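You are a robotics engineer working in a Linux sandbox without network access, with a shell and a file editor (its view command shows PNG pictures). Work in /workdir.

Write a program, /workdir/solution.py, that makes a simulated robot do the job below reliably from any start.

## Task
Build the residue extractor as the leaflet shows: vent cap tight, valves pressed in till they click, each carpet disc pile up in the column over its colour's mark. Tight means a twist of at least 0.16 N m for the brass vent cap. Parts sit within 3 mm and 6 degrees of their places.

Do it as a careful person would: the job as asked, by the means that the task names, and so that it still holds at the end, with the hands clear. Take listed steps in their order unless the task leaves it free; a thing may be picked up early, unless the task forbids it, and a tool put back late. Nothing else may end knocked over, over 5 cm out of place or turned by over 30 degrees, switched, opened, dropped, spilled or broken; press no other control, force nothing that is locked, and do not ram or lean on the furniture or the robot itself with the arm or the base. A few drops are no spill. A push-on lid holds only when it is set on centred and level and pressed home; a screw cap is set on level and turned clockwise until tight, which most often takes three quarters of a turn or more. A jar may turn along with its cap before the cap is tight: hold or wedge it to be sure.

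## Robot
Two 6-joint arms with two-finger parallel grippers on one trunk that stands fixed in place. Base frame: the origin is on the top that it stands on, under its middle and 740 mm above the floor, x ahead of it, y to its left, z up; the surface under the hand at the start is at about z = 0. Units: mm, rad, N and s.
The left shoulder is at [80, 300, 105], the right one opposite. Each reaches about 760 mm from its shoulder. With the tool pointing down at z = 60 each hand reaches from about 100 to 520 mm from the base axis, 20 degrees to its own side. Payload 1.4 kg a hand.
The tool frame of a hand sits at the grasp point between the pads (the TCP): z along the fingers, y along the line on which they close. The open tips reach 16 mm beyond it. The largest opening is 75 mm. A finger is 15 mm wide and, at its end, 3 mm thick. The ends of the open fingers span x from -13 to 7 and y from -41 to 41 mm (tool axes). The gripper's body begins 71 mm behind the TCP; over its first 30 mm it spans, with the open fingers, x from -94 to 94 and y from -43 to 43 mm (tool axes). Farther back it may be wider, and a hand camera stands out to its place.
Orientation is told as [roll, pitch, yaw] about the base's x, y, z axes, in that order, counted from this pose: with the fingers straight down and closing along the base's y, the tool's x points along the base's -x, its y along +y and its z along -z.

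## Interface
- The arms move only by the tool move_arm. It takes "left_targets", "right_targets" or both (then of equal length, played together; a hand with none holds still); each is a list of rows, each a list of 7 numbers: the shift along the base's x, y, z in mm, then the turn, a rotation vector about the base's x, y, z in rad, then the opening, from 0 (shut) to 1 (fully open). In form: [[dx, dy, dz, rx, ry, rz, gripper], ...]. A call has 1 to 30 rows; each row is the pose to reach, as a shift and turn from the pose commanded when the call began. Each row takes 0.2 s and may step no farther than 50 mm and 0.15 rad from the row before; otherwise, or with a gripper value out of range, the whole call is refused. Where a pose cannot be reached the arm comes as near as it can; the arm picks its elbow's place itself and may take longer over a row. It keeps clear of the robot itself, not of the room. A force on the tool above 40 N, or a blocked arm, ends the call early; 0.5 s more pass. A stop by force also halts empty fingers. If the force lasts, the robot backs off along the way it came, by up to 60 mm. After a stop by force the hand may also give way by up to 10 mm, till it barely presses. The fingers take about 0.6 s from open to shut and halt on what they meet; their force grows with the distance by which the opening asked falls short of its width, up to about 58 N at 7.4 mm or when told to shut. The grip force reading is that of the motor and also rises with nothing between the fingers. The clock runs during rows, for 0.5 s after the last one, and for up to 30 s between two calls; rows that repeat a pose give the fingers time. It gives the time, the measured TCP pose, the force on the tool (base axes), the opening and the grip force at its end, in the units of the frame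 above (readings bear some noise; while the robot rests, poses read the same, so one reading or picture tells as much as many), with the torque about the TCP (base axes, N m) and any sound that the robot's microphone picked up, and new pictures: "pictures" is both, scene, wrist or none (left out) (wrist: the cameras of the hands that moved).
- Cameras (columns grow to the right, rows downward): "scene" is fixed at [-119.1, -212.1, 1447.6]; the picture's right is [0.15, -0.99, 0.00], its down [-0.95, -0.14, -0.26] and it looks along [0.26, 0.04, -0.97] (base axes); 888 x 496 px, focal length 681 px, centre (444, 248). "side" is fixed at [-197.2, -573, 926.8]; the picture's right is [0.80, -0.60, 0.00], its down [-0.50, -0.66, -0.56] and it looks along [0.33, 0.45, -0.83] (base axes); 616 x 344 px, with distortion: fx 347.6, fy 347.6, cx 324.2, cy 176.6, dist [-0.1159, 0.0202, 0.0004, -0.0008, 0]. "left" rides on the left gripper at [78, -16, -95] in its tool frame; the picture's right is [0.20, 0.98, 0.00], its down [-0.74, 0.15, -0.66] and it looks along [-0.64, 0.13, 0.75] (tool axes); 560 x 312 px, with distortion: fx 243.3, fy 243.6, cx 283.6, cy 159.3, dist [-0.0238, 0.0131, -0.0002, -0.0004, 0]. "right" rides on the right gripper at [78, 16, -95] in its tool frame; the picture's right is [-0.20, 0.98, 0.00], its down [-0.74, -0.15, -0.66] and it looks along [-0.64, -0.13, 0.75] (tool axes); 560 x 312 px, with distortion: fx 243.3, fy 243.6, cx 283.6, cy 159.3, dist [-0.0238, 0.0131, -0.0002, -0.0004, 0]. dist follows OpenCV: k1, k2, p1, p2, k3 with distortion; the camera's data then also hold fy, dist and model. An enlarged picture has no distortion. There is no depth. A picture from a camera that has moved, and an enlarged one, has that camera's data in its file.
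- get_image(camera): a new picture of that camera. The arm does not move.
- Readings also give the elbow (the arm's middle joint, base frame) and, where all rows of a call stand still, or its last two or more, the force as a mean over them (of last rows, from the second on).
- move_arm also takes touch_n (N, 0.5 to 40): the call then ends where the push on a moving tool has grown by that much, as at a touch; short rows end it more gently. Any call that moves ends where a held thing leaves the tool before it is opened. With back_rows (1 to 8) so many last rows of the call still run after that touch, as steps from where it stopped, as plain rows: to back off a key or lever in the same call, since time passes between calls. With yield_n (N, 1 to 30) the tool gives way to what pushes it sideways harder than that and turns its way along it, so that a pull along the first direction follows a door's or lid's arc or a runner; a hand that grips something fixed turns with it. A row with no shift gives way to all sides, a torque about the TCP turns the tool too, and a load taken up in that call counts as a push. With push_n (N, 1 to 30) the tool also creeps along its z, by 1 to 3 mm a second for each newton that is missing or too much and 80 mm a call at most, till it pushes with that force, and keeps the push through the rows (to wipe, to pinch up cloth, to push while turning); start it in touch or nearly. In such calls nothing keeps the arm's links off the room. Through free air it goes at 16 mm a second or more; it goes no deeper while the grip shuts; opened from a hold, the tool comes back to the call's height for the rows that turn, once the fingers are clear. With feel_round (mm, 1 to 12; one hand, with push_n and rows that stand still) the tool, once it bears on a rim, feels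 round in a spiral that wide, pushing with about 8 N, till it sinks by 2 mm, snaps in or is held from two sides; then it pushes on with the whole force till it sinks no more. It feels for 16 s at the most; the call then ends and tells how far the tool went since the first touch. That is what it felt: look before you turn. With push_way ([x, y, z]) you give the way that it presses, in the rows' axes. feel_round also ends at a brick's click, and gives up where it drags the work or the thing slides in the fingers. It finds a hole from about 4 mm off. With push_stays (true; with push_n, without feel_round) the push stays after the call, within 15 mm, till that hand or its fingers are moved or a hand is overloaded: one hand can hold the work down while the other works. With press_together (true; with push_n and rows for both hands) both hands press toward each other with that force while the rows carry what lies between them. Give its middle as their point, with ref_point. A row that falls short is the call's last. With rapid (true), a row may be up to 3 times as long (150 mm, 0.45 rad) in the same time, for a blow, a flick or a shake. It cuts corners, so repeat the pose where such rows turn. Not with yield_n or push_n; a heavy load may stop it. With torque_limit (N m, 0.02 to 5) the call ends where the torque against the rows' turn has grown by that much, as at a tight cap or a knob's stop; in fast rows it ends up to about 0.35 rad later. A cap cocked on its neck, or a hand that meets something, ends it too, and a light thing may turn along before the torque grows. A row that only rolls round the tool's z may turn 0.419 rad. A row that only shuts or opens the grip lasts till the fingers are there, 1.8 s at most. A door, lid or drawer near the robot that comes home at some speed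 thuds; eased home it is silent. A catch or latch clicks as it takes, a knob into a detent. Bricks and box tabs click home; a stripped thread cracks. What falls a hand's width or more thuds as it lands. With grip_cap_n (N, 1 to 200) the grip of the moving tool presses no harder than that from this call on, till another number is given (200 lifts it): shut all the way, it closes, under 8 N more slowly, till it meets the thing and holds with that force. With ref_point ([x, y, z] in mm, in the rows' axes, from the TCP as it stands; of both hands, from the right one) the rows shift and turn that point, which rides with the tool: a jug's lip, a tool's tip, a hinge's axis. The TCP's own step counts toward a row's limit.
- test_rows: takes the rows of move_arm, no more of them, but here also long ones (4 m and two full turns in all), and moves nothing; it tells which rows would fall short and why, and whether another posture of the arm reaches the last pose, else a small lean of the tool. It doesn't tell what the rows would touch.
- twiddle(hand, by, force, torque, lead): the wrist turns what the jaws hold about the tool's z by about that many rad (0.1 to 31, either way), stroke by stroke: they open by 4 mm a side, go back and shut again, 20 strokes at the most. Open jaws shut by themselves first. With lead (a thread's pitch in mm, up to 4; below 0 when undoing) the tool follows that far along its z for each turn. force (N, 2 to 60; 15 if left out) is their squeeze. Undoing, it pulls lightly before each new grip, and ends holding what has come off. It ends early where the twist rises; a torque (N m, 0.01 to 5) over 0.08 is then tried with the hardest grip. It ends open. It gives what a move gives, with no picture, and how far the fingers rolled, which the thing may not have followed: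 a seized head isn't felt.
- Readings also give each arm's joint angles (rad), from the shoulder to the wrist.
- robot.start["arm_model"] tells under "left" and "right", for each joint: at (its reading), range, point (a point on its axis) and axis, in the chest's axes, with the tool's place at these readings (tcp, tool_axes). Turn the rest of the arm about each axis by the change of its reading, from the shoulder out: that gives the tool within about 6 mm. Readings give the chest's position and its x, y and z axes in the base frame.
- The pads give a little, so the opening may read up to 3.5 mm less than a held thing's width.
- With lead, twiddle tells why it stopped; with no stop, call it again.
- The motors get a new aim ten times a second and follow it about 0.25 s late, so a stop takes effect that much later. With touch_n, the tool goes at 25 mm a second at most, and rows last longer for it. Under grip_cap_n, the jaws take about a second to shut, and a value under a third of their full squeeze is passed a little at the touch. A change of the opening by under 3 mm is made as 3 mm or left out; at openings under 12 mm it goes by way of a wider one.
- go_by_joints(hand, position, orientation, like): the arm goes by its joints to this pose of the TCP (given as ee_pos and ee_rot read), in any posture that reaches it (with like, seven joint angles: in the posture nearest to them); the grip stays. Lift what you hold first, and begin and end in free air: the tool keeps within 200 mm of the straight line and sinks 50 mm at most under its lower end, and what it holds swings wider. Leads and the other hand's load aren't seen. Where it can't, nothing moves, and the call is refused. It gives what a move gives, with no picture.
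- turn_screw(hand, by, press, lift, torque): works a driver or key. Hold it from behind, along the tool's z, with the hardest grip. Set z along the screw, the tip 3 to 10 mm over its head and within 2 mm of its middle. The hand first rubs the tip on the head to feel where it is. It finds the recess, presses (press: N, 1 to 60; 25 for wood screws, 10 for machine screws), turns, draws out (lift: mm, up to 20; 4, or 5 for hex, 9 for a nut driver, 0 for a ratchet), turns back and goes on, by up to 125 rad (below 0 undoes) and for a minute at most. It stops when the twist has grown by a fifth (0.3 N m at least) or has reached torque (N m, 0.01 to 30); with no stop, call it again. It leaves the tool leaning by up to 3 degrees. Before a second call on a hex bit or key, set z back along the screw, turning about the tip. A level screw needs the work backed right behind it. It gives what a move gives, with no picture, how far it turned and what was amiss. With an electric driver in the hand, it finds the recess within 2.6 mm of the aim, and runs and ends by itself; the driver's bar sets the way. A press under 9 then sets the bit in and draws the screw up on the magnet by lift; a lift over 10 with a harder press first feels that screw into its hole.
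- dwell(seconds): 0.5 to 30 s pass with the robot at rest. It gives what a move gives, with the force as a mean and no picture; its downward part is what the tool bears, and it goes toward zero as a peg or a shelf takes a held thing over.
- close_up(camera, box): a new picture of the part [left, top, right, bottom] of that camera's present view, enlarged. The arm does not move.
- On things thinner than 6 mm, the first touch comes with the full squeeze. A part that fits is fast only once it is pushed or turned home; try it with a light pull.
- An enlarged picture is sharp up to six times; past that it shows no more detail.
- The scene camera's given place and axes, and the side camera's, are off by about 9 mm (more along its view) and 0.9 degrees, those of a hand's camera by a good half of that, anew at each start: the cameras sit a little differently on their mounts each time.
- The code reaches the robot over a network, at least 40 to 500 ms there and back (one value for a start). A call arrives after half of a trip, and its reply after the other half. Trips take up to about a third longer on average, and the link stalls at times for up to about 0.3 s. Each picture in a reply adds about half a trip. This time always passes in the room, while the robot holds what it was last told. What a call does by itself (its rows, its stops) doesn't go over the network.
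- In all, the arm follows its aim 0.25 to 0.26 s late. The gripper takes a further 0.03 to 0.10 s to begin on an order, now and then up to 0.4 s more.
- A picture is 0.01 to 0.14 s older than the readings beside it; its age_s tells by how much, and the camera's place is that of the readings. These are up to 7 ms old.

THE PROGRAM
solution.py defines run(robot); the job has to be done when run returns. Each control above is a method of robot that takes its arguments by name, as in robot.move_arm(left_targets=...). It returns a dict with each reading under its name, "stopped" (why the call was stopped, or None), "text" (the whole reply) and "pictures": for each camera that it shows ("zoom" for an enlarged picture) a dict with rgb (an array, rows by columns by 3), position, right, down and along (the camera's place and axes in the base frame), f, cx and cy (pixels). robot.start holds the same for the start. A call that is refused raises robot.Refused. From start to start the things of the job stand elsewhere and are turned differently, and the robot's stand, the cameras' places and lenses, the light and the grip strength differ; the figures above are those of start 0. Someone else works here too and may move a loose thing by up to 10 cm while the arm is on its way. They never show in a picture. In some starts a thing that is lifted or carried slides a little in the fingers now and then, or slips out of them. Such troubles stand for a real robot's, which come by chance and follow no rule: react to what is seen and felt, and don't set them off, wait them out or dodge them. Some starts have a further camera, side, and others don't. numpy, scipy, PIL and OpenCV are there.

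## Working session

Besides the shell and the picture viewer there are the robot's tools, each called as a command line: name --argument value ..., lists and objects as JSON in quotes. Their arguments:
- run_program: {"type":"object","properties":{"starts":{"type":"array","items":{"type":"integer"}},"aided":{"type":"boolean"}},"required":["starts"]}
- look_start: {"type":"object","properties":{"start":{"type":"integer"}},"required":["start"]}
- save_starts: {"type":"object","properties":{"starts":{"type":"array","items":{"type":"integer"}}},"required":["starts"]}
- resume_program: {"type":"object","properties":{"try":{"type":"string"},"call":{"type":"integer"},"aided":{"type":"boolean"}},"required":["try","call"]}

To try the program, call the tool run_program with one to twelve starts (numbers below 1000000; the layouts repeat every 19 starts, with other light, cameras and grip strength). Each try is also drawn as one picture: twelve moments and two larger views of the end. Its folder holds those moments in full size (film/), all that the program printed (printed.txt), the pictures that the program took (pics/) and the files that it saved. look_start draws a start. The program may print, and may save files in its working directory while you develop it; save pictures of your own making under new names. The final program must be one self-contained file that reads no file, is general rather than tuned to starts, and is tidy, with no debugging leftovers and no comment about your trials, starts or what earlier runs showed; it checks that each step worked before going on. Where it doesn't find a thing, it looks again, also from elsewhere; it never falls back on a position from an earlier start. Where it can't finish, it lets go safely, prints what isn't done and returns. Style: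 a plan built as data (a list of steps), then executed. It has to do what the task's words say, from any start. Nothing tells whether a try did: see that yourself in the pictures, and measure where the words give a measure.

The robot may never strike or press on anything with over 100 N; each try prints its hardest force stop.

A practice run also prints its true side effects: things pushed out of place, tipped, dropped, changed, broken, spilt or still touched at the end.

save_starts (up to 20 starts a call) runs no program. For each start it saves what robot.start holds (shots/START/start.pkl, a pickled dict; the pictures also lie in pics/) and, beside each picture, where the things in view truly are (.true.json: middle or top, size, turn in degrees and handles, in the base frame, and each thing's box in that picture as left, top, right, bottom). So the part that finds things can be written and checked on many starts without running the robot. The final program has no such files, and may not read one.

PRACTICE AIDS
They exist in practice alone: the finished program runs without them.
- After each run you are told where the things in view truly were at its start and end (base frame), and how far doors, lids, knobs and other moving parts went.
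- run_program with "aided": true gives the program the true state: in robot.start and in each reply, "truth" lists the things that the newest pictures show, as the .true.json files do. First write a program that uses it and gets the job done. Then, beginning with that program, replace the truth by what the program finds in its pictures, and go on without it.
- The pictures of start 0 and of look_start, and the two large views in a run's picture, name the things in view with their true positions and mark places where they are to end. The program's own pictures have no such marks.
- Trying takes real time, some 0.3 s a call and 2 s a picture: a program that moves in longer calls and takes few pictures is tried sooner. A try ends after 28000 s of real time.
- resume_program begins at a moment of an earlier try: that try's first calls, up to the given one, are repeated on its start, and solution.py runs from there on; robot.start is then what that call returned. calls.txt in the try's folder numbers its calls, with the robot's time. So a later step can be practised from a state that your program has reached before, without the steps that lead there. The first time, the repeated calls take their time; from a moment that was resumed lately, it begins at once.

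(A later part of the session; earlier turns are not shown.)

run_program --starts '[211,213,214,216,219,220,221,222,224,225,226,227]'

```text
start 211: the program ran to its end; ended at 306 s after 169 calls; force stops 0; side effects: none; picture: runs/018_start211/film.png
truly, at the start (base frame, mm): orange vial rack middle [410.0, -238.0, 31.0], turned 82.0 degrees; white extractor lid middle [237.0, -538.0, 21.0], turned 179.0 degrees; collecting vial middle [188.0, -310.0, 28.0], turned -87.0 degrees; filter column middle [139.0, -23.0, 34.0], turned 78.0 degrees; blue carpet disc middle [186.0, -720.0, 7.0], turned 176.0 degrees; collecting vial middle [122.0, -234.0, 28.0], turned 43.0 degrees; filter column middle [140.0, -133.0, 34.0], turned -167.0 degrees; yellow carpet disc middle [362.0, -465.0, 7.0], turned 147.0 degrees; collecting vial middle [98.0, -640.0, 28.0], turned -83.0 degrees; filter column middle [315.0, 72.0, 34.0], turned -168.0 degrees; red carpet disc middle [487.0, -557.0, 7.0], turned -175.0 degrees; collecting vial middle [276.0, -683.0, 28.0], turned -32.0 degrees; filter column middle [479.0, 22.0, 34.0], turned -60.0 degrees; green carpet disc middle [446.0, -417.0, 7.0], turned 75.0 degrees; teal flow valve middle [199.0, -72.0, 11.0], turned -90.0 degrees; teal flow valve middle [110.0, 41.0, 10.0], turned 119.0 degrees
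truly, at the end (base frame, mm): orange vial rack middle [410.0, -238.0, 31.0], turned 82.0 degrees; white extractor lid middle [237.0, -538.0, 21.0], turned 179.0 degrees; collecting vial middle [188.0, -310.0, 28.0], turned -87.0 degrees; filter column middle [139.0, -23.0, 34.0], turned 78.0 degrees; blue carpet disc middle [186.0, -720.0, 7.0], turned 176.0 degrees; collecting vial middle [122.0, -234.0, 28.0], turned 43.0 degrees; filter column middle [140.0, -133.0, 34.0], turned -167.0 degrees; yellow carpet disc middle [362.0, -465.0, 7.0], turned 147.0 degrees; collecting vial middle [98.0, -640.0, 28.0], turned -83.0 degrees; filter column middle [315.0, 72.0, 34.0], turned -168.0 degrees; red carpet disc middle [487.0, -557.0, 7.0], turned -175.0 degrees; collecting vial middle [276.0, -683.0, 28.0], turned -32.0 degrees; filter column middle [479.0, 22.0, 34.0], turned -60.0 degrees; green carpet disc middle [446.0, -417.0, 7.0], turned 75.0 degrees; teal flow valve middle [199.0, -72.0, 11.0], turned -90.0 degrees; teal flow valve middle [110.0, 41.0, 10.0], turned 119.0 degrees

start 213: the program ran to its end; ended at 237 s after 147 calls; force stops 0; side effects: none; picture: runs/018_start213/film.png
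truly, at the start (base frame, mm): orange vial rack middle [390.0, -235.0, 31.0], turned 91.0 degrees; white extractor lid middle [444.0, -455.0, 21.0], turned -88.0 degrees; collecting vial middle [433.0, -589.0, 28.0], turned 156.0 degrees; filter column middle [241.0, 100.0, 34.0], turned -69.0 degrees; blue carpet disc middle [440.0, -677.0, 7.0], turned -137.0 degrees; collecting vial middle [186.0, -192.0, 28.0], turned -115.0 degrees; filter column middle [439.0, 115.0, 34.0], turned -64.0 degrees; yellow carpet disc middle [143.0, -383.0, 7.0], turned 173.0 degrees; collecting vial middle [135.0, -487.0, 28.0], turned -156.0 degrees; filter column middle [93.0, -140.0, 11.0], turned 169.0 degrees; red carpet disc middle [235.0, -702.0, 7.0], turned -155.0 degrees; collecting vial middle [141.0, -293.0, 28.0], turned -168.0 degrees; filter column middle [176.0, 7.0, 11.0], turned -144.0 degrees; green carpet disc middle [374.0, -449.0, 7.0], turned 113.0 degrees; teal flow valve middle [457.0, -86.0, 10.0], turned -116.0 degrees; teal flow valve middle [135.0, -57.0, 10.0], turned 62.0 degrees
truly, at the end (base frame, mm): orange vial rack middle [390.0, -235.0, 31.0], turned 91.0 degrees; white extractor lid middle [444.0, -455.0, 21.0], turned -88.0 degrees; collecting vial middle [433.0, -589.0, 28.0], turned 156.0 degrees; filter column middle [241.0, 100.0, 34.0], turned -69.0 degrees; blue carpet disc middle [440.0, -677.0, 7.0], turned -137.0 degrees; collecting vial middle [186.0, -192.0, 28.0], turned -115.0 degrees; filter column middle [439.0, 115.0, 34.0], turned -64.0 degrees; yellow carpet disc middle [143.0, -383.0, 7.0], turned 173.0 degrees; collecting vial middle [135.0, -487.0, 28.0], turned -156.0 degrees; filter column middle [93.0, -140.0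, 11.0], turned 169.0 degrees; red carpet disc middle [235.0, -702.0, 7.0], turned -155.0 degrees; collecting vial middle [141.0, -293.0, 28.0], turned -168.0 degrees; filter column middle [176.0, 7.0, 11.0], turned -144.0 degrees; green carpet disc middle [374.0, -449.0, 7.0], turned 113.0 degrees; teal flow valve middle [457.0, -86.0, 10.0], turned -116.0 degrees; teal flow valve middle [135.0, -57.0, 10.0], turned 62.0 degrees

start 214: the program ran to its end; ended at 151 s after 87 calls; force stops 0; side effects: none; picture: runs/018_start214/film.png
truly, at the start (base frame, mm): orange vial rack middle [415.0, 59.0, 31.0], turned -97.0 degrees; white extractor lid middle [431.0, -175.0, 21.0], turned -90.0 degrees; collecting vial middle [146.0, 67.0, 28.0], turned 130.0 degrees; filter column middle [249.0, 389.0, 34.0], turned 35.0 degrees; blue carpet disc middle [131.0, -77.0, 7.0], turned -13.0 degrees; collecting vial middle [33.0, -111.0, 28.0], turned 158.0 degrees; filter column middle [524.0, 270.0, 34.0], turned -41.0 degrees; yellow carpet disc middle [383.0, -380.0, 7.0], turned 119.0 degrees; collecting vial middle [348.0, -218.0, 28.0], turned 95.0 degrees; filter column middle [343.0, 348.0, 34.0], turned -126.0 degrees; red carpet disc middle [335.0, -400.0, 7.0], turned 117.0 degrees; collecting vial middle [156.0, -168.0, 28.0], turned -28.0 degrees; filter column middle [149.0, 249.0, 34.0], turned -107.0 degrees; green carpet disc middle [361.0, -143.0, 7.0], turned -59.0 degrees; teal flow valve middle [310.0, 418.0, 10.0], turned 48.0 degrees; teal flow valve middle [483.0, 57.0, 10.0], turned -7.0 degrees
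truly, at the end (base frame, mm): orange vial rack middle [415.0, 59.0, 31.0], turned -97.0 degrees; white extractor lid middle [431.0, -175.0, 21.0], turned -90.0 degrees; collecting vial middle [146.0, 67.0, 28.0], turned 130.0 degrees; filter column middle [249.0, 389.0, 34.0], turned 35.0 degrees; blue carpet disc middle [131.0, -77.0, 7.0], turned -13.0 degrees; collecting vial middle [33.0, -111.0, 28.0], turned 158.0 degrees; filter column middle [524.0, 270.0, 34.0], turned -41.0 degrees; yellow carpet disc middle [383.0, -380.0, 7.0], turned 119.0 degrees; collecting vial middle [348.0, -218.0, 28.0], turned 95.0 degrees; filter column middle [343.0, 348.0, 34.0], turned -126.0 degrees; red carpet disc middle [335.0, -400.0, 7.0], turned 117.0 degrees; collecting vial middle [156.0, -168.0, 28.0], turned -28.0 degrees; filter column middle [149.0, 249.0, 34.0], turned -107.0 degrees; green carpet disc middle [361.0, -143.0, 7.0], turned -59.0 degrees; teal flow valve middle [310.0, 418.0, 10.0], turned 48.0 degrees; teal flow valve middle [483.0, 57.0, 10.0], turned -7.0 degrees

start 216: the program ran to its end; ended at 318 s after 190 calls; force stops 0; side effects: none; picture: runs/018_start216/film.png
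truly, at the start (base frame, mm): orange vial rack middle [446.0, 66.0, 31.0], turned -86.0 degrees; white extractor lid middle [421.0, -144.0, 21.0], turned -71.0 degrees; collecting vial middle [133.0, -193.0, 28.0], turned -26.0 degrees; filter column middle [466.0, 276.0, 34.0], turned -139.0 degrees; blue carpet disc middle [283.0, -282.0, 7.0], turned 171.0 degrees; collecting vial middle [184.0, -95.0, 28.0], turned 171.0 degrees; filter column middle [370.0, 344.0, 34.0], turned -167.0 degrees; yellow carpet disc middle [313.0, -424.0, 7.0], turned 170.0 degrees; collecting vial middle [465.0, -342.0, 28.0], turned -37.0 degrees; filter column middle [155.0, 352.0, 34.0], turned 23.0 degrees; red carpet disc middle [224.0, -366.0, 11.0], turned -107.0 degrees; collecting vial middle [466.0, -406.0, 28.0], turned -50.0 degrees; filter column middle [210.0, 374.0, 34.0], turned 157.0 degrees; green carpet disc middle [180.0, -190.0, 7.0], turned 35.0 degrees; teal flow valve middle [573.0, 314.0, 10.0], turned 105.0 degrees; teal flow valve middle [149.0, 164.0, 10.0], turned -176.0 degrees
truly, at the end (base frame, mm): orange vial rack middle [446.0, 66.0, 31.0], turned -86.0 degrees; white extractor lid middle [421.0, -144.0, 21.0], turned -71.0 degrees; collecting vial middle [133.0, -193.0, 28.0], turned -26.0 degrees; filter column middle [466.0, 276.0, 34.0], turned -139.0 degrees; blue carpet disc middle [283.0, -282.0, 7.0], turned 171.0 degrees; collecting vial middle [184.0, -95.0, 28.0], turned 171.0 degrees; filter column middle [370.0, 344.0, 34.0], turned -167.0 degrees; yellow carpet disc middle [313.0, -424.0, 7.0], turned 170.0 degrees; collecting vial middle [465.0, -342.0, 28.0], turned -37.0 degrees; filter column middle [155.0, 352.0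, 34.0], turned 23.0 degrees; red carpet disc middle [224.0, -366.0, 11.0], turned -107.0 degrees; collecting vial middle [466.0, -406.0, 28.0], turned -50.0 degrees; filter column middle [210.0, 374.0, 34.0], turned 157.0 degrees; green carpet disc middle [180.0, -190.0, 7.0], turned 35.0 degrees; teal flow valve middle [573.0, 314.0, 10.0], turned 105.0 degrees; teal flow valve middle [149.0, 164.0, 10.0], turned -176.0 degrees

start 219: the program ran to its end; ended at 319 s after 215 calls; force stops 0; side effects: none; picture: runs/018_start219/film.png
truly, at the start (base frame, mm): orange vial rack middle [442.0, -125.0, 31.0], turned -92.0 degrees; white extractor lid middle [399.0, -394.0, 21.0], turned -91.0 degrees; collecting vial middle [137.0, -106.0, 28.0], turned 62.0 degrees; filter column middle [367.0, -47.0, 34.0], turned -162.0 degrees; collecting vial middle [84.0, -559.0, 28.0], turned -135.0 degrees; filter column middle [344.0, 196.0, 34.0], turned -109.0 degrees; yellow carpet disc middle [207.0, -599.0, 7.0], turned 64.0 degrees; collecting vial middle [311.0, -598.0, 28.0], turned 70.0 degrees; filter column middle [64.0, -79.0, 34.0], turned 68.0 degrees; red carpet disc middle [146.0, -364.0, 7.0], turned -116.0 degrees; collecting vial middle [124.0, -131.0, 11.0], turned -92.0 degrees; filter column middle [181.0, -52.0, 34.0], turned -66.0 degrees; green carpet disc middle [453.0, -556.0, 7.0], turned -73.0 degrees; teal flow valve middle [463.0, 33.0, 10.0], turned 99.0 degrees; teal flow valve middle [371.0, -175.0, 10.0], turned 98.0 degrees; teal flow valve middle [251.0, 180.0, 10.0], turned -87.0 degrees
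truly, at the end (base frame, mm): orange vial rack middle [442.0, -125.0, 31.0], turned -92.0 degrees; white extractor lid middle [399.0, -394.0, 21.0], turned -91.0 degrees; collecting vial middle [137.0, -106.0, 28.0], turned 62.0 degrees; filter column middle [367.0, -47.0, 34.0], turned -162.0 degrees; blue carpet disc middle [256.0, -437.0, 7.0], turned 112.0 degrees; collecting vial middle [84.0, -559.0, 28.0], turned -135.0 degrees; filter column middle [344.0, 196.0, 34.0], turned -109.0 degrees; yellow carpet disc middle [207.0, -599.0, 7.0], turned 64.0 degrees; collecting vial middle [311.0, -598.0, 28.0], turned 70.0 degrees; filter column middle [64.0, -79.0, 34.0], turned 68.0 degrees; red carpet disc middle [146.0, -364.0, 7.0], turned -116.0 degrees; collecting vial middle [124.0, -131.0, 11.0], turned -92.0 degrees; filter column middle [181.0, -52.0, 34.0], turned -66.0 degrees; green carpet disc middle [453.0, -556.0, 7.0], turned -73.0 degrees; teal flow valve middle [463.0, 33.0, 10.0], turned 99.0 degrees; teal flow valve middle [371.0, -175.0, 10.0], turned 98.0 degrees

start 220: the program ran to its end; ended at 222 s after 163 calls; force stops 0; side effects: none; picture: runs/018_start220/film.png
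truly, at the start (base frame, mm): orange vial rack middle [423.0, -260.0, 31.0], turned -80.0 degrees; white extractor lid middle [441.0, -474.0, 21.0], turned -90.0 degrees; collecting vial middle [562.0, -671.0, 28.0], turned 160.0 degrees; filter column middle [227.0, -147.0, 34.0], turned -173.0 degrees; blue carpet disc middle [347.0, -621.0, 15.0], turned -5.0 degrees; collecting vial middle [326.0, -565.0, 28.0], turned -148.0 degrees; filter column middle [220.0, -46.0, 42.0], turned -128.0 degrees; yellow carpet disc middle [208.0, -502.0, 7.0], turned -104.0 degrees; collecting vial middle [75.0, -544.0, 28.0], turned 63.0 degrees; filter column middle [89.0, -84.0, 34.0], turned -162.0 degrees; red carpet disc middle [129.0, -425.0, 7.0], turned 72.0 degrees; collecting vial middle [130.0, -563.0, 28.0], turned 122.0 degrees; filter column middle [462.0, -88.0, 34.0], turned -40.0 degrees; green carpet disc middle [366.0, -417.0, 7.0], turned -153.0 degrees; teal flow valve middle [135.0, 24.0, 10.0], turned -147.0 degrees; teal flow valve middle [162.0, -372.0, 10.0], turned 175.0 degrees
truly, at the end (base frame, mm): orange vial rack middle [423.0, -260.0, 31.0], turned -80.0 degrees; white extractor lid middle [441.0, -474.0, 21.0], turned -90.0 degrees; collecting vial middle [562.0, -671.0, 28.0], turned 160.0 degrees; filter column middle [227.0, -147.0, 34.0], turned -173.0 degrees; blue carpet disc middle [347.0, -621.0, 15.0], turned -5.0 degrees; collecting vial middle [326.0, -565.0, 28.0], turned -148.0 degrees; filter column middle [220.0, -46.0, 42.0], turned -128.0 degrees; yellow carpet disc middle [208.0, -502.0, 7.0], turned -104.0 degrees; collecting vial middle [75.0, -544.0, 28.0], turned 63.0 degrees; filter column middle [89.0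, -84.0, 34.0], turned -162.0 degrees; red carpet disc middle [129.0, -425.0, 7.0], turned 72.0 degrees; collecting vial middle [130.0, -563.0, 28.0], turned 122.0 degrees; filter column middle [462.0, -88.0, 34.0], turned -40.0 degrees; green carpet disc middle [366.0, -417.0, 7.0], turned -153.0 degrees; teal flow valve middle [135.0, 24.0, 10.0], turned -147.0 degrees; teal flow valve middle [162.0, -372.0, 10.0], turned 175.0 degrees

start 221: the program ran to its end; ended at 268 s after 162 calls; force stops 0; side effects: none; picture: runs/018_start221/film.png
truly, at the start (base frame, mm): orange vial rack middle [430.0, 20.0, 31.0], turned -90.0 degrees; white extractor lid middle [392.0, -192.0, 21.0], turned -89.0 degrees; collecting vial middle [351.0, -444.0, 28.0], turned -113.0 degrees; filter column middle [83.0, 111.0, 34.0], turned 95.0 degrees; blue carpet disc middle [231.0, -421.0, 7.0], turned -109.0 degrees; collecting vial middle [498.0, -324.0, 28.0], turned -164.0 degrees; filter column middle [300.0, 203.0, 19.0], turned -115.0 degrees; yellow carpet disc middle [450.0, -331.0, 7.0], turned 54.0 degrees; collecting vial middle [159.0, -150.0, 28.0], turned 136.0 degrees; filter column middle [82.0, 7.0, 34.0], turned -142.0 degrees; red carpet disc middle [295.0, -275.0, 7.0], turned 99.0 degrees; collecting vial middle [152.0, -390.0, 28.0], turned 41.0 degrees; filter column middle [308.0, 91.0, 34.0], turned -154.0 degrees; green carpet disc middle [104.0, -171.0, 7.0], turned 11.0 degrees; teal flow valve middle [367.0, 102.0, 10.0], turned -28.0 degrees; teal flow valve middle [115.0, 177.0, 10.0], turned -30.0 degrees
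truly, at the end (base frame, mm): orange vial rack middle [430.0, 20.0, 31.0], turned -90.0 degrees; white extractor lid middle [392.0, -192.0, 21.0], turned -89.0 degrees; collecting vial middle [351.0, -444.0, 28.0], turned -113.0 degrees; filter column middle [83.0, 111.0, 34.0], turned 95.0 degrees; blue carpet disc middle [231.0, -421.0, 7.0], turned -109.0 degrees; collecting vial middle [498.0, -324.0, 28.0], turned -164.0 degrees; filter column middle [300.0, 203.0, 19.0], turned -115.0 degrees; yellow carpet disc middle [450.0, -331.0, 7.0], turned 54.0 degrees; collecting vial middle [159.0, -150.0, 28.0], turned 136.0 degrees; filter column middle [82.0, 7.0, 34.0], turned -142.0 degrees; red carpet disc middle [295.0, -275.0, 7.0], turned 99.0 degrees; collecting vial middle [152.0, -390.0, 28.0], turned 41.0 degrees; filter column middle [308.0, 91.0, 34.0], turned -154.0 degrees; green carpet disc middle [104.0, -171.0, 7.0], turned 11.0 degrees; teal flow valve middle [367.0, 102.0, 10.0], turned -28.0 degrees; teal flow valve middle [115.0, 177.0, 10.0], turned -30.0 degrees

start 222: the program ran to its end; ended at 148 s after 99 calls; force stops 0; side effects: none; picture: runs/018_start222/film.png
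truly, at the start (base frame, mm): orange vial rack middle [435.0, 16.0, 31.0], turned -96.0 degrees; white extractor lid middle [414.0, -193.0, 21.0], turned -93.0 degrees; collecting vial middle [167.0, -53.0, 28.0], turned -78.0 degrees; filter column middle [393.0, 328.0, 34.0], turned -18.0 degrees; blue carpet disc middle [151.0, -253.0, 7.0], turned -1.0 degrees; collecting vial middle [77.0, -12.0, 28.0], turned 71.0 degrees; filter column middle [459.0, 220.0, 34.0], turned 171.0 degrees; yellow carpet disc middle [326.0, -319.0, 7.0], turned -166.0 degrees; collecting vial middle [361.0, -68.0, 28.0], turned 91.0 degrees; filter column middle [124.0, 128.0, 34.0], turned -92.0 degrees; red carpet disc middle [361.0, -428.0, 7.0], turned -64.0 degrees; collecting vial middle [64.0, -158.0, 28.0], turned 146.0 degrees; filter column middle [271.0, 107.0, 34.0], turned 81.0 degrees; green carpet disc middle [296.0, -469.0, 7.0], turned 24.0 degrees; teal flow valve middle [351.0, 82.0, 10.0], turned 16.0 degrees; teal flow valve middle [343.0, 135.0, 10.0], turned 143.0 degrees
truly, at the end (base frame, mm): orange vial rack middle [435.0, 16.0, 31.0], turned -96.0 degrees; white extractor lid middle [414.0, -193.0, 21.0], turned -93.0 degrees; collecting vial middle [167.0, -53.0, 28.0], turned -78.0 degrees; filter column middle [393.0, 328.0, 34.0], turned -18.0 degrees; blue carpet disc middle [151.0, -253.0, 7.0], turned -1.0 degrees; collecting vial middle [77.0, -12.0, 28.0], turned 71.0 degrees; filter column middle [459.0, 220.0, 34.0], turned 171.0 degrees; yellow carpet disc middle [326.0, -319.0, 7.0], turned -166.0 degrees; collecting vial middle [361.0, -68.0, 28.0], turned 91.0 degrees; filter column middle [124.0, 128.0, 34.0], turned -92.0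 degrees; red carpet disc middle [361.0, -428.0, 7.0], turned -64.0 degrees; collecting vial middle [64.0, -158.0, 28.0], turned 146.0 degrees; filter column middle [271.0, 107.0, 34.0], turned 81.0 degrees; green carpet disc middle [296.0, -469.0, 7.0], turned 24.0 degrees; teal flow valve middle [351.0, 82.0, 10.0], turned 16.0 degrees; teal flow valve middle [343.0, 135.0, 10.0], turned 143.0 degrees

start 224: the program ran to its end; ended at 244 s after 147 calls; force stops 0; side effects: none; picture: runs/018_start224/film.png
truly, at the start (base frame, mm): orange vial rack middle [411.0, -1.0, 31.0], turned -91.0 degrees; white extractor lid middle [447.0, -228.0, 21.0], turned -92.0 degrees; collecting vial middle [187.0, 26.0, 28.0], turned 92.0 degrees; filter column middle [132.0, 34.0, 34.0], turned 59.0 degrees; blue carpet disc middle [371.0, -233.0, 7.0], turned -6.0 degrees; collecting vial middle [420.0, -472.0, 28.0], turned -169.0 degrees; filter column middle [219.0, 76.0, 34.0], turned 16.0 degrees; yellow carpet disc middle [253.0, -389.0, 7.0], turned -75.0 degrees; collecting vial middle [89.0, -137.0, 28.0], turned 36.0 degrees; filter column middle [196.0, 297.0, 34.0], turned 31.0 degrees; red carpet disc middle [417.0, -518.0, 7.0], turned -119.0 degrees; collecting vial middle [362.0, -382.0, 28.0], turned -45.0 degrees; filter column middle [484.0, 31.0, 34.0], turned -175.0 degrees; green carpet disc middle [235.0, -328.0, 7.0], turned 8.0 degrees; teal flow valve middle [289.0, 53.0, 10.0], turned 20.0 degrees; teal flow valve middle [324.0, 251.0, 10.0], turned -113.0 degrees
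truly, at the end (base frame, mm): orange vial rack middle [411.0, -1.0, 31.0], turned -91.0 degrees; white extractor lid middle [447.0, -228.0, 21.0], turned -92.0 degrees; collecting vial middle [187.0, 26.0, 28.0], turned 92.0 degrees; filter column middle [132.0, 34.0, 34.0], turned 59.0 degrees; blue carpet disc middle [371.0, -233.0, 7.0], turned -6.0 degrees; collecting vial middle [420.0, -472.0, 28.0], turned -169.0 degrees; filter column middle [219.0, 76.0, 34.0], turned 16.0 degrees; yellow carpet disc middle [253.0, -389.0, 7.0], turned -75.0 degrees; collecting vial middle [89.0, -137.0, 28.0], turned 36.0 degrees; filter column middle [196.0, 297.0, 34.0], turned 31.0 degrees; red carpet disc middle [417.0, -518.0, 7.0], turned -119.0 degrees; collecting vial middle [362.0, -382.0, 28.0], turned -45.0 degrees; filter column middle [484.0, 31.0, 34.0], turned -175.0 degrees; green carpet disc middle [235.0, -328.0, 7.0], turned 8.0 degrees; teal flow valve middle [289.0, 53.0, 10.0], turned 20.0 degrees; teal flow valve middle [324.0, 251.0, 10.0], turned -113.0 degrees

start 225: the program ran to its end; ended at 222 s after 136 calls; force stops 0; side effects: none; picture: runs/018_start225/film.png
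truly, at the start (base frame, mm): orange vial rack middle [440.0, -121.0, 31.0], turned -83.0 degrees; white extractor lid middle [434.0, -349.0, 21.0], turned -92.0 degrees; collecting vial middle [329.0, -425.0, 28.0], turned 2.0 degrees; filter column middle [361.0, -5.0, 34.0], turned -36.0 degrees; blue carpet disc middle [359.0, -314.0, 7.0], turned -171.0 degrees; collecting vial middle [312.0, -586.0, 28.0], turned -169.0 degrees; filter column middle [119.0, -28.0, 34.0], turned 40.0 degrees; yellow carpet disc middle [410.0, -575.0, 7.0], turned 17.0 degrees; collecting vial middle [133.0, -172.0, 28.0], turned 133.0 degrees; filter column middle [167.0, -118.0, 34.0], turned 63.0 degrees; collecting vial middle [547.0, -478.0, 28.0], turned -93.0 degrees; filter column middle [216.0, -31.0, 34.0], turned -52.0 degrees; green carpet disc middle [152.0, -581.0, 7.0], turned -98.0 degrees; teal flow valve middle [231.0, 185.0, 10.0], turned 116.0 degrees; teal flow valve middle [468.0, 96.0, 10.0], turned -54.0 degrees; teal flow valve middle [307.0, 152.0, 10.0], turned -163.0 degrees
truly, at the end (base frame, mm): orange vial rack middle [440.0, -121.0, 31.0], turned -83.0 degrees; white extractor lid middle [434.0, -349.0, 21.0], turned -92.0 degrees; collecting vial middle [329.0, -425.0, 28.0], turned 2.0 degrees; filter column middle [361.0, -5.0, 34.0], turned -36.0 degrees; blue carpet disc middle [359.0, -314.0, 7.0], turned -171.0 degrees; collecting vial middle [312.0, -586.0, 28.0], turned -169.0 degrees; filter column middle [119.0, -28.0, 34.0], turned 40.0 degrees; yellow carpet disc middle [410.0, -575.0, 7.0], turned 17.0 degrees; collecting vial middle [133.0, -172.0, 28.0], turned 133.0 degrees; filter column middle [167.0, -118.0, 34.0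], turned 63.0 degrees; red carpet disc middle [114.0, -380.0, 7.0], turned 129.0 degrees; collecting vial middle [547.0, -478.0, 28.0], turned -93.0 degrees; filter column middle [216.0, -31.0, 34.0], turned -52.0 degrees; green carpet disc middle [152.0, -581.0, 7.0], turned -98.0 degrees; teal flow valve middle [231.0, 185.0, 10.0], turned 116.0 degrees; teal flow valve middle [468.0, 96.0, 10.0], turned -54.0 degrees

start 226: the program ran to its end; ended at 301 s after 184 calls; force stops 0; side effects: none; picture: runs/018_start226/film.png
truly, at the start (base frame, mm): orange vial rack middle [456.0, -63.0, 31.0], turned 136.0 degrees; white extractor lid middle [637.0, -201.0, 21.0], turned -46.0 degrees; collecting vial middle [602.0, -263.0, 28.0], turned 74.0 degrees; filter column middle [282.0, 99.0, 34.0], turned 164.0 degrees; blue carpet disc middle [641.0, -540.0, 7.0], turned -26.0 degrees; collecting vial middle [759.0, -435.0, 28.0], turned 157.0 degrees; filter column middle [375.0, 147.0, 34.0], turned 124.0 degrees; yellow carpet disc middle [493.0, -473.0, 7.0], turned -119.0 degrees; collecting vial middle [344.0, -377.0, 28.0], turned 70.0 degrees; filter column middle [284.0, 199.0, 34.0], turned -16.0 degrees; red carpet disc middle [465.0, -396.0, 7.0], turned 136.0 degrees; collecting vial middle [496.0, -559.0, 28.0], turned -127.0 degrees; filter column middle [190.0, 42.0, 13.0], turned -117.0 degrees; green carpet disc middle [731.0, -336.0, 15.0], turned 175.0 degrees; teal flow valve middle [268.0, -99.0, 10.0], turned 100.0 degrees; teal flow valve middle [140.0, 55.0, 10.0], turned 126.0 degrees
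truly, at the end (base frame, mm): orange vial rack middle [456.0, -63.0, 31.0], turned 136.0 degrees; white extractor lid middle [637.0, -201.0, 21.0], turned -46.0 degrees; collecting vial middle [602.0, -263.0, 28.0], turned 74.0 degrees; filter column middle [282.0, 99.0, 34.0], turned 164.0 degrees; blue carpet disc middle [641.0, -540.0, 7.0], turned -26.0 degrees; collecting vial middle [759.0, -435.0, 28.0], turned 157.0 degrees; filter column middle [375.0, 147.0, 34.0], turned 124.0 degrees; yellow carpet disc middle [493.0, -473.0, 7.0], turned -119.0 degrees; collecting vial middle [344.0, -377.0, 28.0], turned 70.0 degrees; filter column middle [284.0, 199.0, 34.0], turned -16.0 degrees; red carpet disc middle [465.0, -396.0, 7.0], turned 136.0 degrees; collecting vial middle [496.0, -559.0, 28.0], turned -127.0 degrees; filter column middle [190.0, 42.0, 13.0], turned -117.0 degrees; green carpet disc middle [731.0, -336.0, 15.0], turned 175.0 degrees; teal flow valve middle [268.0, -99.0, 10.0], turned 100.0 degrees; teal flow valve middle [140.0, 55.0, 10.0], turned 126.0 degrees

start 227: the program ran to its end; ended at 208 s after 141 calls; force stops 0; side effects: none; picture: runs/018_start227/film.png
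truly, at the start (base frame, mm): orange vial rack middle [431.0, -21.0, 31.0], turned -67.0 degrees; white extractor lid middle [419.0, -239.0, 21.0], turned -112.0 degrees; collecting vial middle [163.0, -147.0, 28.0], turned 113.0 degrees; filter column middle [478.0, 155.0, 34.0], turned -101.0 degrees; blue carpet disc middle [336.0, -500.0, 7.0], turned -50.0 degrees; collecting vial middle [456.0, -399.0, 28.0], turned 102.0 degrees; filter column middle [472.0, 255.0, 34.0], turned -79.0 degrees; yellow carpet disc middle [282.0, -379.0, 7.0], turned -177.0 degrees; collecting vial middle [124.0, -477.0, 28.0], turned -113.0 degrees; filter column middle [267.0, 60.0, 34.0], turned -140.0 degrees; red carpet disc middle [169.0, -382.0, 7.0], turned 124.0 degrees; collecting vial middle [199.0, -322.0, 28.0], turned 132.0 degrees; filter column middle [446.0, 128.0, 12.0], turned 81.0 degrees; green carpet disc middle [261.0, -521.0, 7.0], turned -124.0 degrees; teal flow valve middle [271.0, 165.0, 17.0], turned -89.0 degrees; teal flow valve middle [192.0, 220.0, 10.0], turned 144.0 degrees
truly, at the end (base frame, mm): orange vial rack middle [431.0, -21.0, 31.0], turned -67.0 degrees; white extractor lid middle [419.0, -239.0, 21.0], turned -112.0 degrees; collecting vial middle [163.0, -147.0, 28.0], turned 113.0 degrees; filter column middle [478.0, 155.0, 34.0], turned -101.0 degrees; blue carpet disc middle [336.0, -500.0, 7.0], turned -50.0 degrees; collecting vial middle [456.0, -399.0, 28.0], turned 102.0 degrees; filter column middle [472.0, 255.0, 34.0], turned -79.0 degrees; yellow carpet disc middle [282.0, -379.0, 7.0], turned -177.0 degrees; collecting vial middle [124.0, -477.0, 28.0], turned -113.0 degrees; filter column middle [267.0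, 60.0, 34.0], turned -140.0 degrees; red carpet disc middle [169.0, -382.0, 7.0], turned 124.0 degrees; collecting vial middle [199.0, -322.0, 28.0], turned 132.0 degrees; filter column middle [446.0, 128.0, 12.0], turned 81.0 degrees; green carpet disc middle [261.0, -521.0, 7.0], turned -124.0 degrees; teal flow valve middle [271.0, 165.0, 17.0], turned -89.0 degrees; teal flow valve middle [192.0, 220.0, 10.0], turned 144.0 degrees
```

```bash
cd /workdir; ls; wc -l src/*.py; ls dev | tr '\n' ' '; ls runs | grep 018; for d in runs/018_start*; do echo == $d; grep -E "missing|BAD|MISSING|TROUBLE|read_marks|Traceback" $d/out.txt | cut -c1-200 | tail -8; done
```

```text
dev
pics
runs
shots
solution.py
src
start0
v
   294 src/p10_scout.py
   262 src/p11_carry.py
   155 src/p12_work.py
   309 src/p13_fit.py
    91 src/p14_plan.py
   164 src/p1_geometry.py
   200 src/p2_shapes.py
   128 src/p3_parts.py
   375 src/p4_vision.py
    84 src/p5_body.py
   138 src/p6_search.py
   189 src/p7_hand.py
   107 src/p8_planner.py
   198 src/p9_cell.py
  2694 total
S.py Tc.pkl __pycache__ ba.py boxfit.py build.py cp.pkl d0.py d1.py d2.py e0.py ed.py h0.py k0.py m0.py o1.txt o2.txt sh.py st0.pkl st1.pkl sv.py t1.py t10.py t11.py t12.py t13.py t14.py t15.py t2.py t20.py t21.py t22.py t3.py t30.py t31.py t32.py t33.py t34.py t4.py t40.py t41.py t42.py t43.py t44.py t45.py t46.py t47.py t48.py t49.py t5.py t50.py t51.py t6.py t7.py t8.py u.py v0.py x11.py 018_start211
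018_start213
018_start214
018_start216
018_start219
018_start220
018_start221
018_start222
018_start224
018_start225
018_start226
018_start227
== runs/018_start211
[169 305s]   read_marks -> [blue yellow red green]
== runs/018_start213
[147 236s]   read_marks -> [blue yellow red green]
== runs/018_start214
[87 150s]   read_marks -> [blue yellow red green]
== runs/018_start216
[190 316s]   read_marks -> [blue yellow red green]
== runs/018_start219
[215 318s]   read_marks -> [blue yellow red green]
== runs/018_start220
[163 222s]   read_marks -> [blue yellow red green]
== runs/018_start221
[162 268s]   read_marks -> [blue yellow red green]
== runs/018_start222
[99 148s]   read_marks -> [blue yellow red green]
== runs/018_start224
[147 244s]   read_marks -> [blue yellow red green]
== runs/018_start225
[136 221s]   read_marks -> [blue yellow red green]
== runs/018_start226
[184 300s]   read_marks -> [blue yellow red green]
== runs/018_start227
[141 208s]   read_marks -> [blue yellow red green]
```

```bash
cd /workdir/src; cat p1_geometry.py p3_parts.py
```

```text
"""Builds the residue extractor with two soft-jointed arms.

Every part has a wire-and-solid model. Fitting those models to the edges in
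the pictures feeds one Kalman filter, which holds the poses of the parts, of
the cameras and the errors of the joint readings. The job is a list of steps;
for each of them a grasp and a path are searched in that picture of the table,
and the hand camera steers the last millimetres and checks the outcome.
Lengths are in mm, angles in rad, poses are 4 x 4 matrices in the base frame.
"""
import itertools
import math
from dataclasses import dataclass, replace
from functools import cached_property, lru_cache, partial
from types import SimpleNamespace

import cv2
import numpy as np
from scipy.linalg import eigh
from scipy.spatial import ConvexHull
from scipy.spatial.transform import Rotation

norm = np.linalg.norm
UP = np.array([0.0, 0.0, 1.0])


# ---------------------------------------------------------------- geometry

def frame(place=(0, 0, 0), axes=None):
    pose = np.eye(4)
    pose[:3, 3] = place
    if axes is not None:
        pose[:3, :3] = axes
    return pose


def turn(axis, angle):
    """The pose that turns about x, y or z (axis 0, 1 or 2)."""
    pose, i, j = np.eye(4), (axis + 1) % 3, (axis + 2) % 3
    pose[i, i] = pose[j, j] = math.cos(angle)
    pose[j, i] = math.sin(angle)
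    pose[i, j] = -pose[j, i]
    return pose


def inverse(pose):
    return frame(-pose[:3, :3].T @ pose[:3, 3], pose[:3, :3].T)


def carry(pose, points):
    return np.asarray(points, float) @ pose[:3, :3].T + pose[:3, 3]


def shifted(pose, offset):
    return frame(offset) @ pose


def unit(vector):
    return np.asarray(vector, float) / (norm(vector) + 1e-12)


def rotation(vector):
    return cv2.Rodrigues(np.array(vector, float))[0]


def rotation_vector(axes):
    return Rotation.from_matrix(axes).as_rotvec()


def swing(start, end):
    """The smallest rotation that takes one direction to another."""
    axis = np.cross(start, end)
    angle = math.atan2(norm(axis), np.dot(start, end))
    if norm(axis) < 1e-9:
        axis = np.cross(start, [0.6, 0.8, 0.01])
    return rotation(unit(axis) * angle)


def angle_between(a, b):
    return math.atan2(norm(np.cross(a, b)), np.dot(a, b))


def nudged(pose, twist, pivot):
    """The pose turned by twist[3:] about the pivot and shifted by twist[:3]."""
    axes = rotation(twist[3:])
    return frame(pivot + twist[:3] - axes @ pivot, axes) @ pose


def twist_between(start, end, pivot):
    """The twist about the pivot that nudges one pose into the other."""
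    move = end @ inverse(start)
    return np.r_[carry(move, pivot) - pivot, rotation_vector(move[:3, :3])]


def cross_matrix(v):
    return np.array([[0, -v[2], v[1]], [v[2], 0, -v[0]], [-v[1], v[0], 0]])


def spaced(start, end, step):
    """Evenly spaced points after start, up to and including end."""
    start, end = np.asarray(start, float), np.asarray(end, float)
    count = max(1, math.ceil(np.max(np.abs(end - start) / step)))
    return start + (end - start) * np.arange(1, count + 1)[:, None] / count


# -------------------------------------------------------------- kinematics

SIDES = {"left": 1, "right": -1}
FINGERS_DOWN = np.diag([-1.0, 1.0, -1.0])
JOINT_AXES = (2, 1, 1, 1, 0, 2)
LINKS = ((20, 0, 0), (0, 0, 264), (-60, 0, 245), (0, 0, 74), (0, 0, 0), (44, 0, 166.3))
JOINT_LOW = np.array([-2.583, -1.535, 0.035, -1.535, -1.535, -2.059])
JOINT_HIGH = np.array([2.583, 2.059, 3.054, 1.535, 1.535, 2.059])


def arm_root(side):
    return np.array([60.0, 300.0 * side, 105.0])


def joint_frames(side, joints):
    """The frame after each of the six joints, then that of the tool."""
    pose, frames = frame(arm_root(side)), []
    for axis, angle, link in zip(JOINT_AXES, joints, LINKS):
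        pose = pose @ turn(axis, angle)
        frames.append(pose)
        pose = pose @ frame(link)
    return frames + [pose]


def tool_pose(side, joints):
    return joint_frames(side, joints)[-1]


def joint_twists(side, joints, point):
    """How a point on the tool shifts and turns with each joint (6 x 6)."""
    frames = np.array(joint_frames(side, joints)[:6])
    axes = frames[range(6), :3, JOINT_AXES]
    return np.c_[np.cross(axes, point - frames[:, :3, 3]), axes].T


def solve_joints(side, poses):
    """Joint angles for one tool pose or an array of them; NaN out of reach."""
    axes = poses[..., :3, :3]
    wrist = poses[..., :3, 3] - axes @ LINKS[5] - arm_root(side)
    swivel = np.arctan2(wrist[..., 1], wrist[..., 0])
    cos, sin = np.cos(swivel)[..., None], np.sin(swivel)[..., None]
    ahead = cos * axes[..., 0, :] + sin * axes[..., 1, :]
    across = cos * axes[..., 1, :] - sin * axes[..., 0, :]
    pitch = (np.arctan2(ahead[..., 2], axes[..., 2, 2]) + 0.5) % (2 * np.pi) - 0.5
    out = np.hypot(wrist[..., 0], wrist[..., 1]) - LINKS[0][0] - LINKS[3][2] * np.sin(pitch)
    high = wrist[..., 2] - LINKS[3][2] * np.cos(pitch)
    upper, fore = LINKS[1][2], norm(LINKS[2])
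    with np.errstate(invalid="ignore"):
        bend = np.arccos((out ** 2 + high ** 2 - upper ** 2 - fore ** 2) / (2 * upper * fore))
    shoulder = np.arctan2(out, high) - np.arctan2(fore * np.sin(bend), upper + fore * np.cos(bend))
    elbow = bend - math.atan2(LINKS[2][0], LINKS[2][2])
    return np.stack([swivel, shoulder, elbow, pitch - shoulder - elbow,
                     -np.arcsin(np.clip(across[..., 2], -1, 1)),
                     np.arctan2(across[..., 0], across[..., 1])], axis=-1)


def joint_room(joints):
    """How far the joints are from their nearest stop; negative beyond it."""
    room = np.minimum(joints - JOINT_LOW, JOINT_HIGH - joints).min(axis=-1)
    return np.nan_to_num(room, nan=-1.0)
# ------------------------------------------------------------------- parts
# A part's frame lies in the middle of its underside, z up as it is installed.

STATIONS = (-60, -20, 20, 60)
SLAB, DECK = 6.6, 14.5
TANK_RIM = 86.7
STUB = (140.0, 0.0, 91.4)
RACK_FLOOR, RACK_RIM = 3.2, 24.8
LID_LIP, PORT_TOP = 8.0, 41.0
VALVE_SPIGOT, VALVE_TOP = 11.0, 34.0
CUP_FLOOR, CUP_RIM = 56.0, 66.5

TINTS = {"blue": (0.58, 0.66, 1), "yellow": (1, 0.81, 0.38), "red": (1, 0.48, 0.46), "green": (0.75, 1, 0.71),
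         "teal": (0.4, 0.98, 1), "tan": (1, 0.86, 0.65), "orange": (1, 0.46, 0.2), "grey": (1, 1, 1)}
PILES = ("blue", "yellow", "red", "green")
NEUTRAL = ("white", "grey", "dark")


def base_shape():
    shape = Shape().block((-104.6, 165), (-67.3, 43.3), (0, DECK))
    shape.block((96.2, 158), (-19.4, 19.4), (DECK, 49.2)).box((105, 150), (-38, -19), (DECK, 56))
    shape.frame_of_box((-96, 96), (-37, 37), (DECK, TANK_RIM))
    shape.rectangle((-90, 90), (-31, 31), TANK_RIM)
    for sign in (-1, 1):
        shape.box((-96, 96), (31 * sign, 37 * sign), (DECK, TANK_RIM), opaque=False)
        shape.box((90 * sign, 96 * sign), (-37, 37), (DECK, TANK_RIM), opaque=False)
    for x in STATIONS:
        shape.rectangle((x - 13.1, x + 13.1), (-62.1, -43.9), DECK)
        shape.flat_patch(tuple(TINTS) + NEUTRAL, (x - 9, x + 9), (-59, -48), DECK)
    shape.flat_patch(("dark", "grey"), (85, 160), (-64, -46), DECK)
    return shape.turned((6.6, 49.2), (6.6, 80), (3.8, 80), (3.8, STUB[2]), at=STUB[:2])


def rack_shape():
    shape = Shape().block((-88.9, 88.9), (-29.8, 29.8), (0, RACK_FLOOR))
    shape.block((-2.8, 2.8), (-13.4, 13.4), (RACK_FLOOR, 61.7))
    for x in STATIONS:
        shape.turned((14.7, RACK_FLOOR), (14.7, RACK_RIM), at=(x, 0))
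        shape.rings((14.7, RACK_FLOOR), (14.7, RACK_RIM), (11.4, RACK_RIM), at=(x, 0))
    return shape.flat_patch(("orange", "red"), (-82, 82), (-24, 24), RACK_FLOOR)


def lid_shape():
    shape = Shape().block((-95.9, 95.9), (-36.9, 36.9), (LID_LIP, 13.5))
    shape.block((-83.4, 83.4), (-13.8, 13.8), (13.5, 27.7)).box((-89, 89), (-30, 30), (0, LID_LIP))
    shape.rectangle((-89, 89), (-30, 30), 0)
    for x in STATIONS:
        shape.turned((7.7, 27.7), (7.7, PORT_TOP), at=(x, 0))
        shape.rings((7.7, 27.7), (7.7, PORT_TOP - 0.3), (5.3, PORT_TOP), at=(x, 0))
    return shape.flat_patch(("white",), (-90, 90), (-31, 31), 13.5)


def valve_shape():
    shape = Shape().turned((3.9, 1.5), (3.9, VALVE_SPIGOT), (9.4, VALVE_SPIGOT), (9.5, VALVE_TOP))
    shape.round_patch(("teal",), (9.5, 15), (9.5, 22), (9.5, 29))
    shape.round_patch(("teal",), (7, VALVE_TOP), facing=1).round_patch(("teal",), (7, VALVE_SPIGOT), facing=-1)
    return shape.rings((2.6, 0), (9.4, VALVE_SPIGOT), (9.6, 19), (9.5, VALVE_TOP), (4.5, VALVE_TOP))


def column_shape():
    shape = Shape().turned((3.4, 1), (3.4, 13), (9.5, 19), (9.5, 47.4), (14.4, 54.6), (14.4, CUP_RIM))
    shape.round_patch(("tan",), (9.5, 26), (9.5, 33)).round_patch(NEUTRAL, (14.4, 59), (14.4, 63))
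    shape.round_patch(("white", "grey"), (12.8, CUP_RIM), facing=1)
    return shape.rings((2.5, 0), (9.5, 21.3), (9.5, 37.2), (14.4, 57), (14.4, CUP_RIM - 0.4),
                       (11.1, CUP_RIM))


def vial_shape():
    shape = Shape().turned((11, 0), (11, 36.4), opaque=False).turned((11, 36.4), (11, 47.5))
    shape.turned((11, 47.5), (11, 56), opaque=False)
    shape.round_patch(NEUTRAL, (11, 12), (11, 24), (11, 42)).round_patch(NEUTRAL, (4, 56), (8, 56), facing=1)
    return shape.rings((11, 0), (11, 36.4), (11, 47.5), (11, 56))


def disc_shape():
    shape = Shape(0.65).turned((10.45, 0), (10.45, 2.5), (9.6, 2.5), (9.6, 12.5))
    shape.round_patch(PILES, (3, 12.5), (6.5, 12.5), facing=1)
    shape.round_patch(PILES + ("tan", "dark"), (9.6, 6), (9.6, 9.5))
    shape.round_patch(("tan",), (3, 0), (7, 0), facing=-1)
    return shape.rings((10.45, 0), (10.45, 2.5), (9.4, 12.6))


def cap_shape():
    shape = Shape().turned((13.7, 0), (13.6, 16.6))
    brass = ("yellow", "tan", "orange")
    shape.round_patch(brass, (6, 16.6), (11, 16.6), facing=1).round_patch(brass, (13.7, 4), (13.7, 10))
    shape.round_patch(brass, (9, 0), (12, 0), facing=-1)
    return shape.rings((13.7, 0), (13.7, 12.9), (13.5, 16.6))


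def plate_shape():
    shape = Shape().block((-102.6, 102.6), (-50.2, 50.2), (0, SLAB))
    for at in itertools.product((-81, -27, 27, 81), (-28.2, 28.2)):
        shape.turned((8.8, SLAB), (8.8, 19.6), at=at).rings((8.8, 19.6), (4.4, 19.6), at=at)
    return shape.flat_patch(("dark",), (-95, 95), (-12, 12), SLAB)


def strip_shape():
    shape = Shape().block((-102.6, 102.6), (-22.4, 22.4), (0, SLAB))
    for x in (-81, -27, 27, 81):
        shape.turned((7.9, SLAB), (7.9, 15.2), at=(x, 0)).rings((7.9, 15.2), at=(x, 0))
    return shape.flat_patch(("dark", "grey"), (-96, 96), (-17, 17), SLAB)


def leaflet_shape():
    """A board that leans back from its lower edge, with all that may be behind it."""
    board, shape = turn(1, -np.pi / 3), Shape()
    for corners in ([(300, 214), (0, 214), (0, -214), (300, -214)], [(96, 203), (96, -203)], [(7, 0), (272, 0)],
                    [(184, 203), (184, -203)], [(11, -17), (11, -184), (80, -184), (80, -17), (11, -17)]):
        shape.line(*carry(board, [(v, u, 0) for v, u in corners]))
    shape.flat_patch(("white", "grey", "tan"), (15, 85), (150, 195), 0, board)
    shape.flat_patch(("dark",), (14, 34), (-178, -150), 0, board)
    return shape.bulk([(x, y, z) for x, z in ((1, 0), (153, 264), (165, 264), (165, 0)) for y in (-215, 215)])


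def foot_shape():
    shape = Shape().box((-35, 35), (-100, 100), (0, 2)).line((35, -92, 1), (35, 92, 1))
    for sign in (-1, 1):
        shape.line((-28, 100 * sign, 1), (27, 100 * sign, 1))
    for at in itertools.product((-20, 20), (-90, -50, 50, 90)):
        shape.rings((2.8, 2), at=at)
    return shape


SHAPES = {"base": base_shape(), "rack": rack_shape(), "lid": lid_shape(), "valve": valve_shape(),
          "column": column_shape(), "vial": vial_shape(), "disc": disc_shape(), "cap": cap_shape(),
          "plate": plate_shape(), "strip": strip_shape(), "leaflet": leaflet_shape(),
          "foot": foot_shape()}
```

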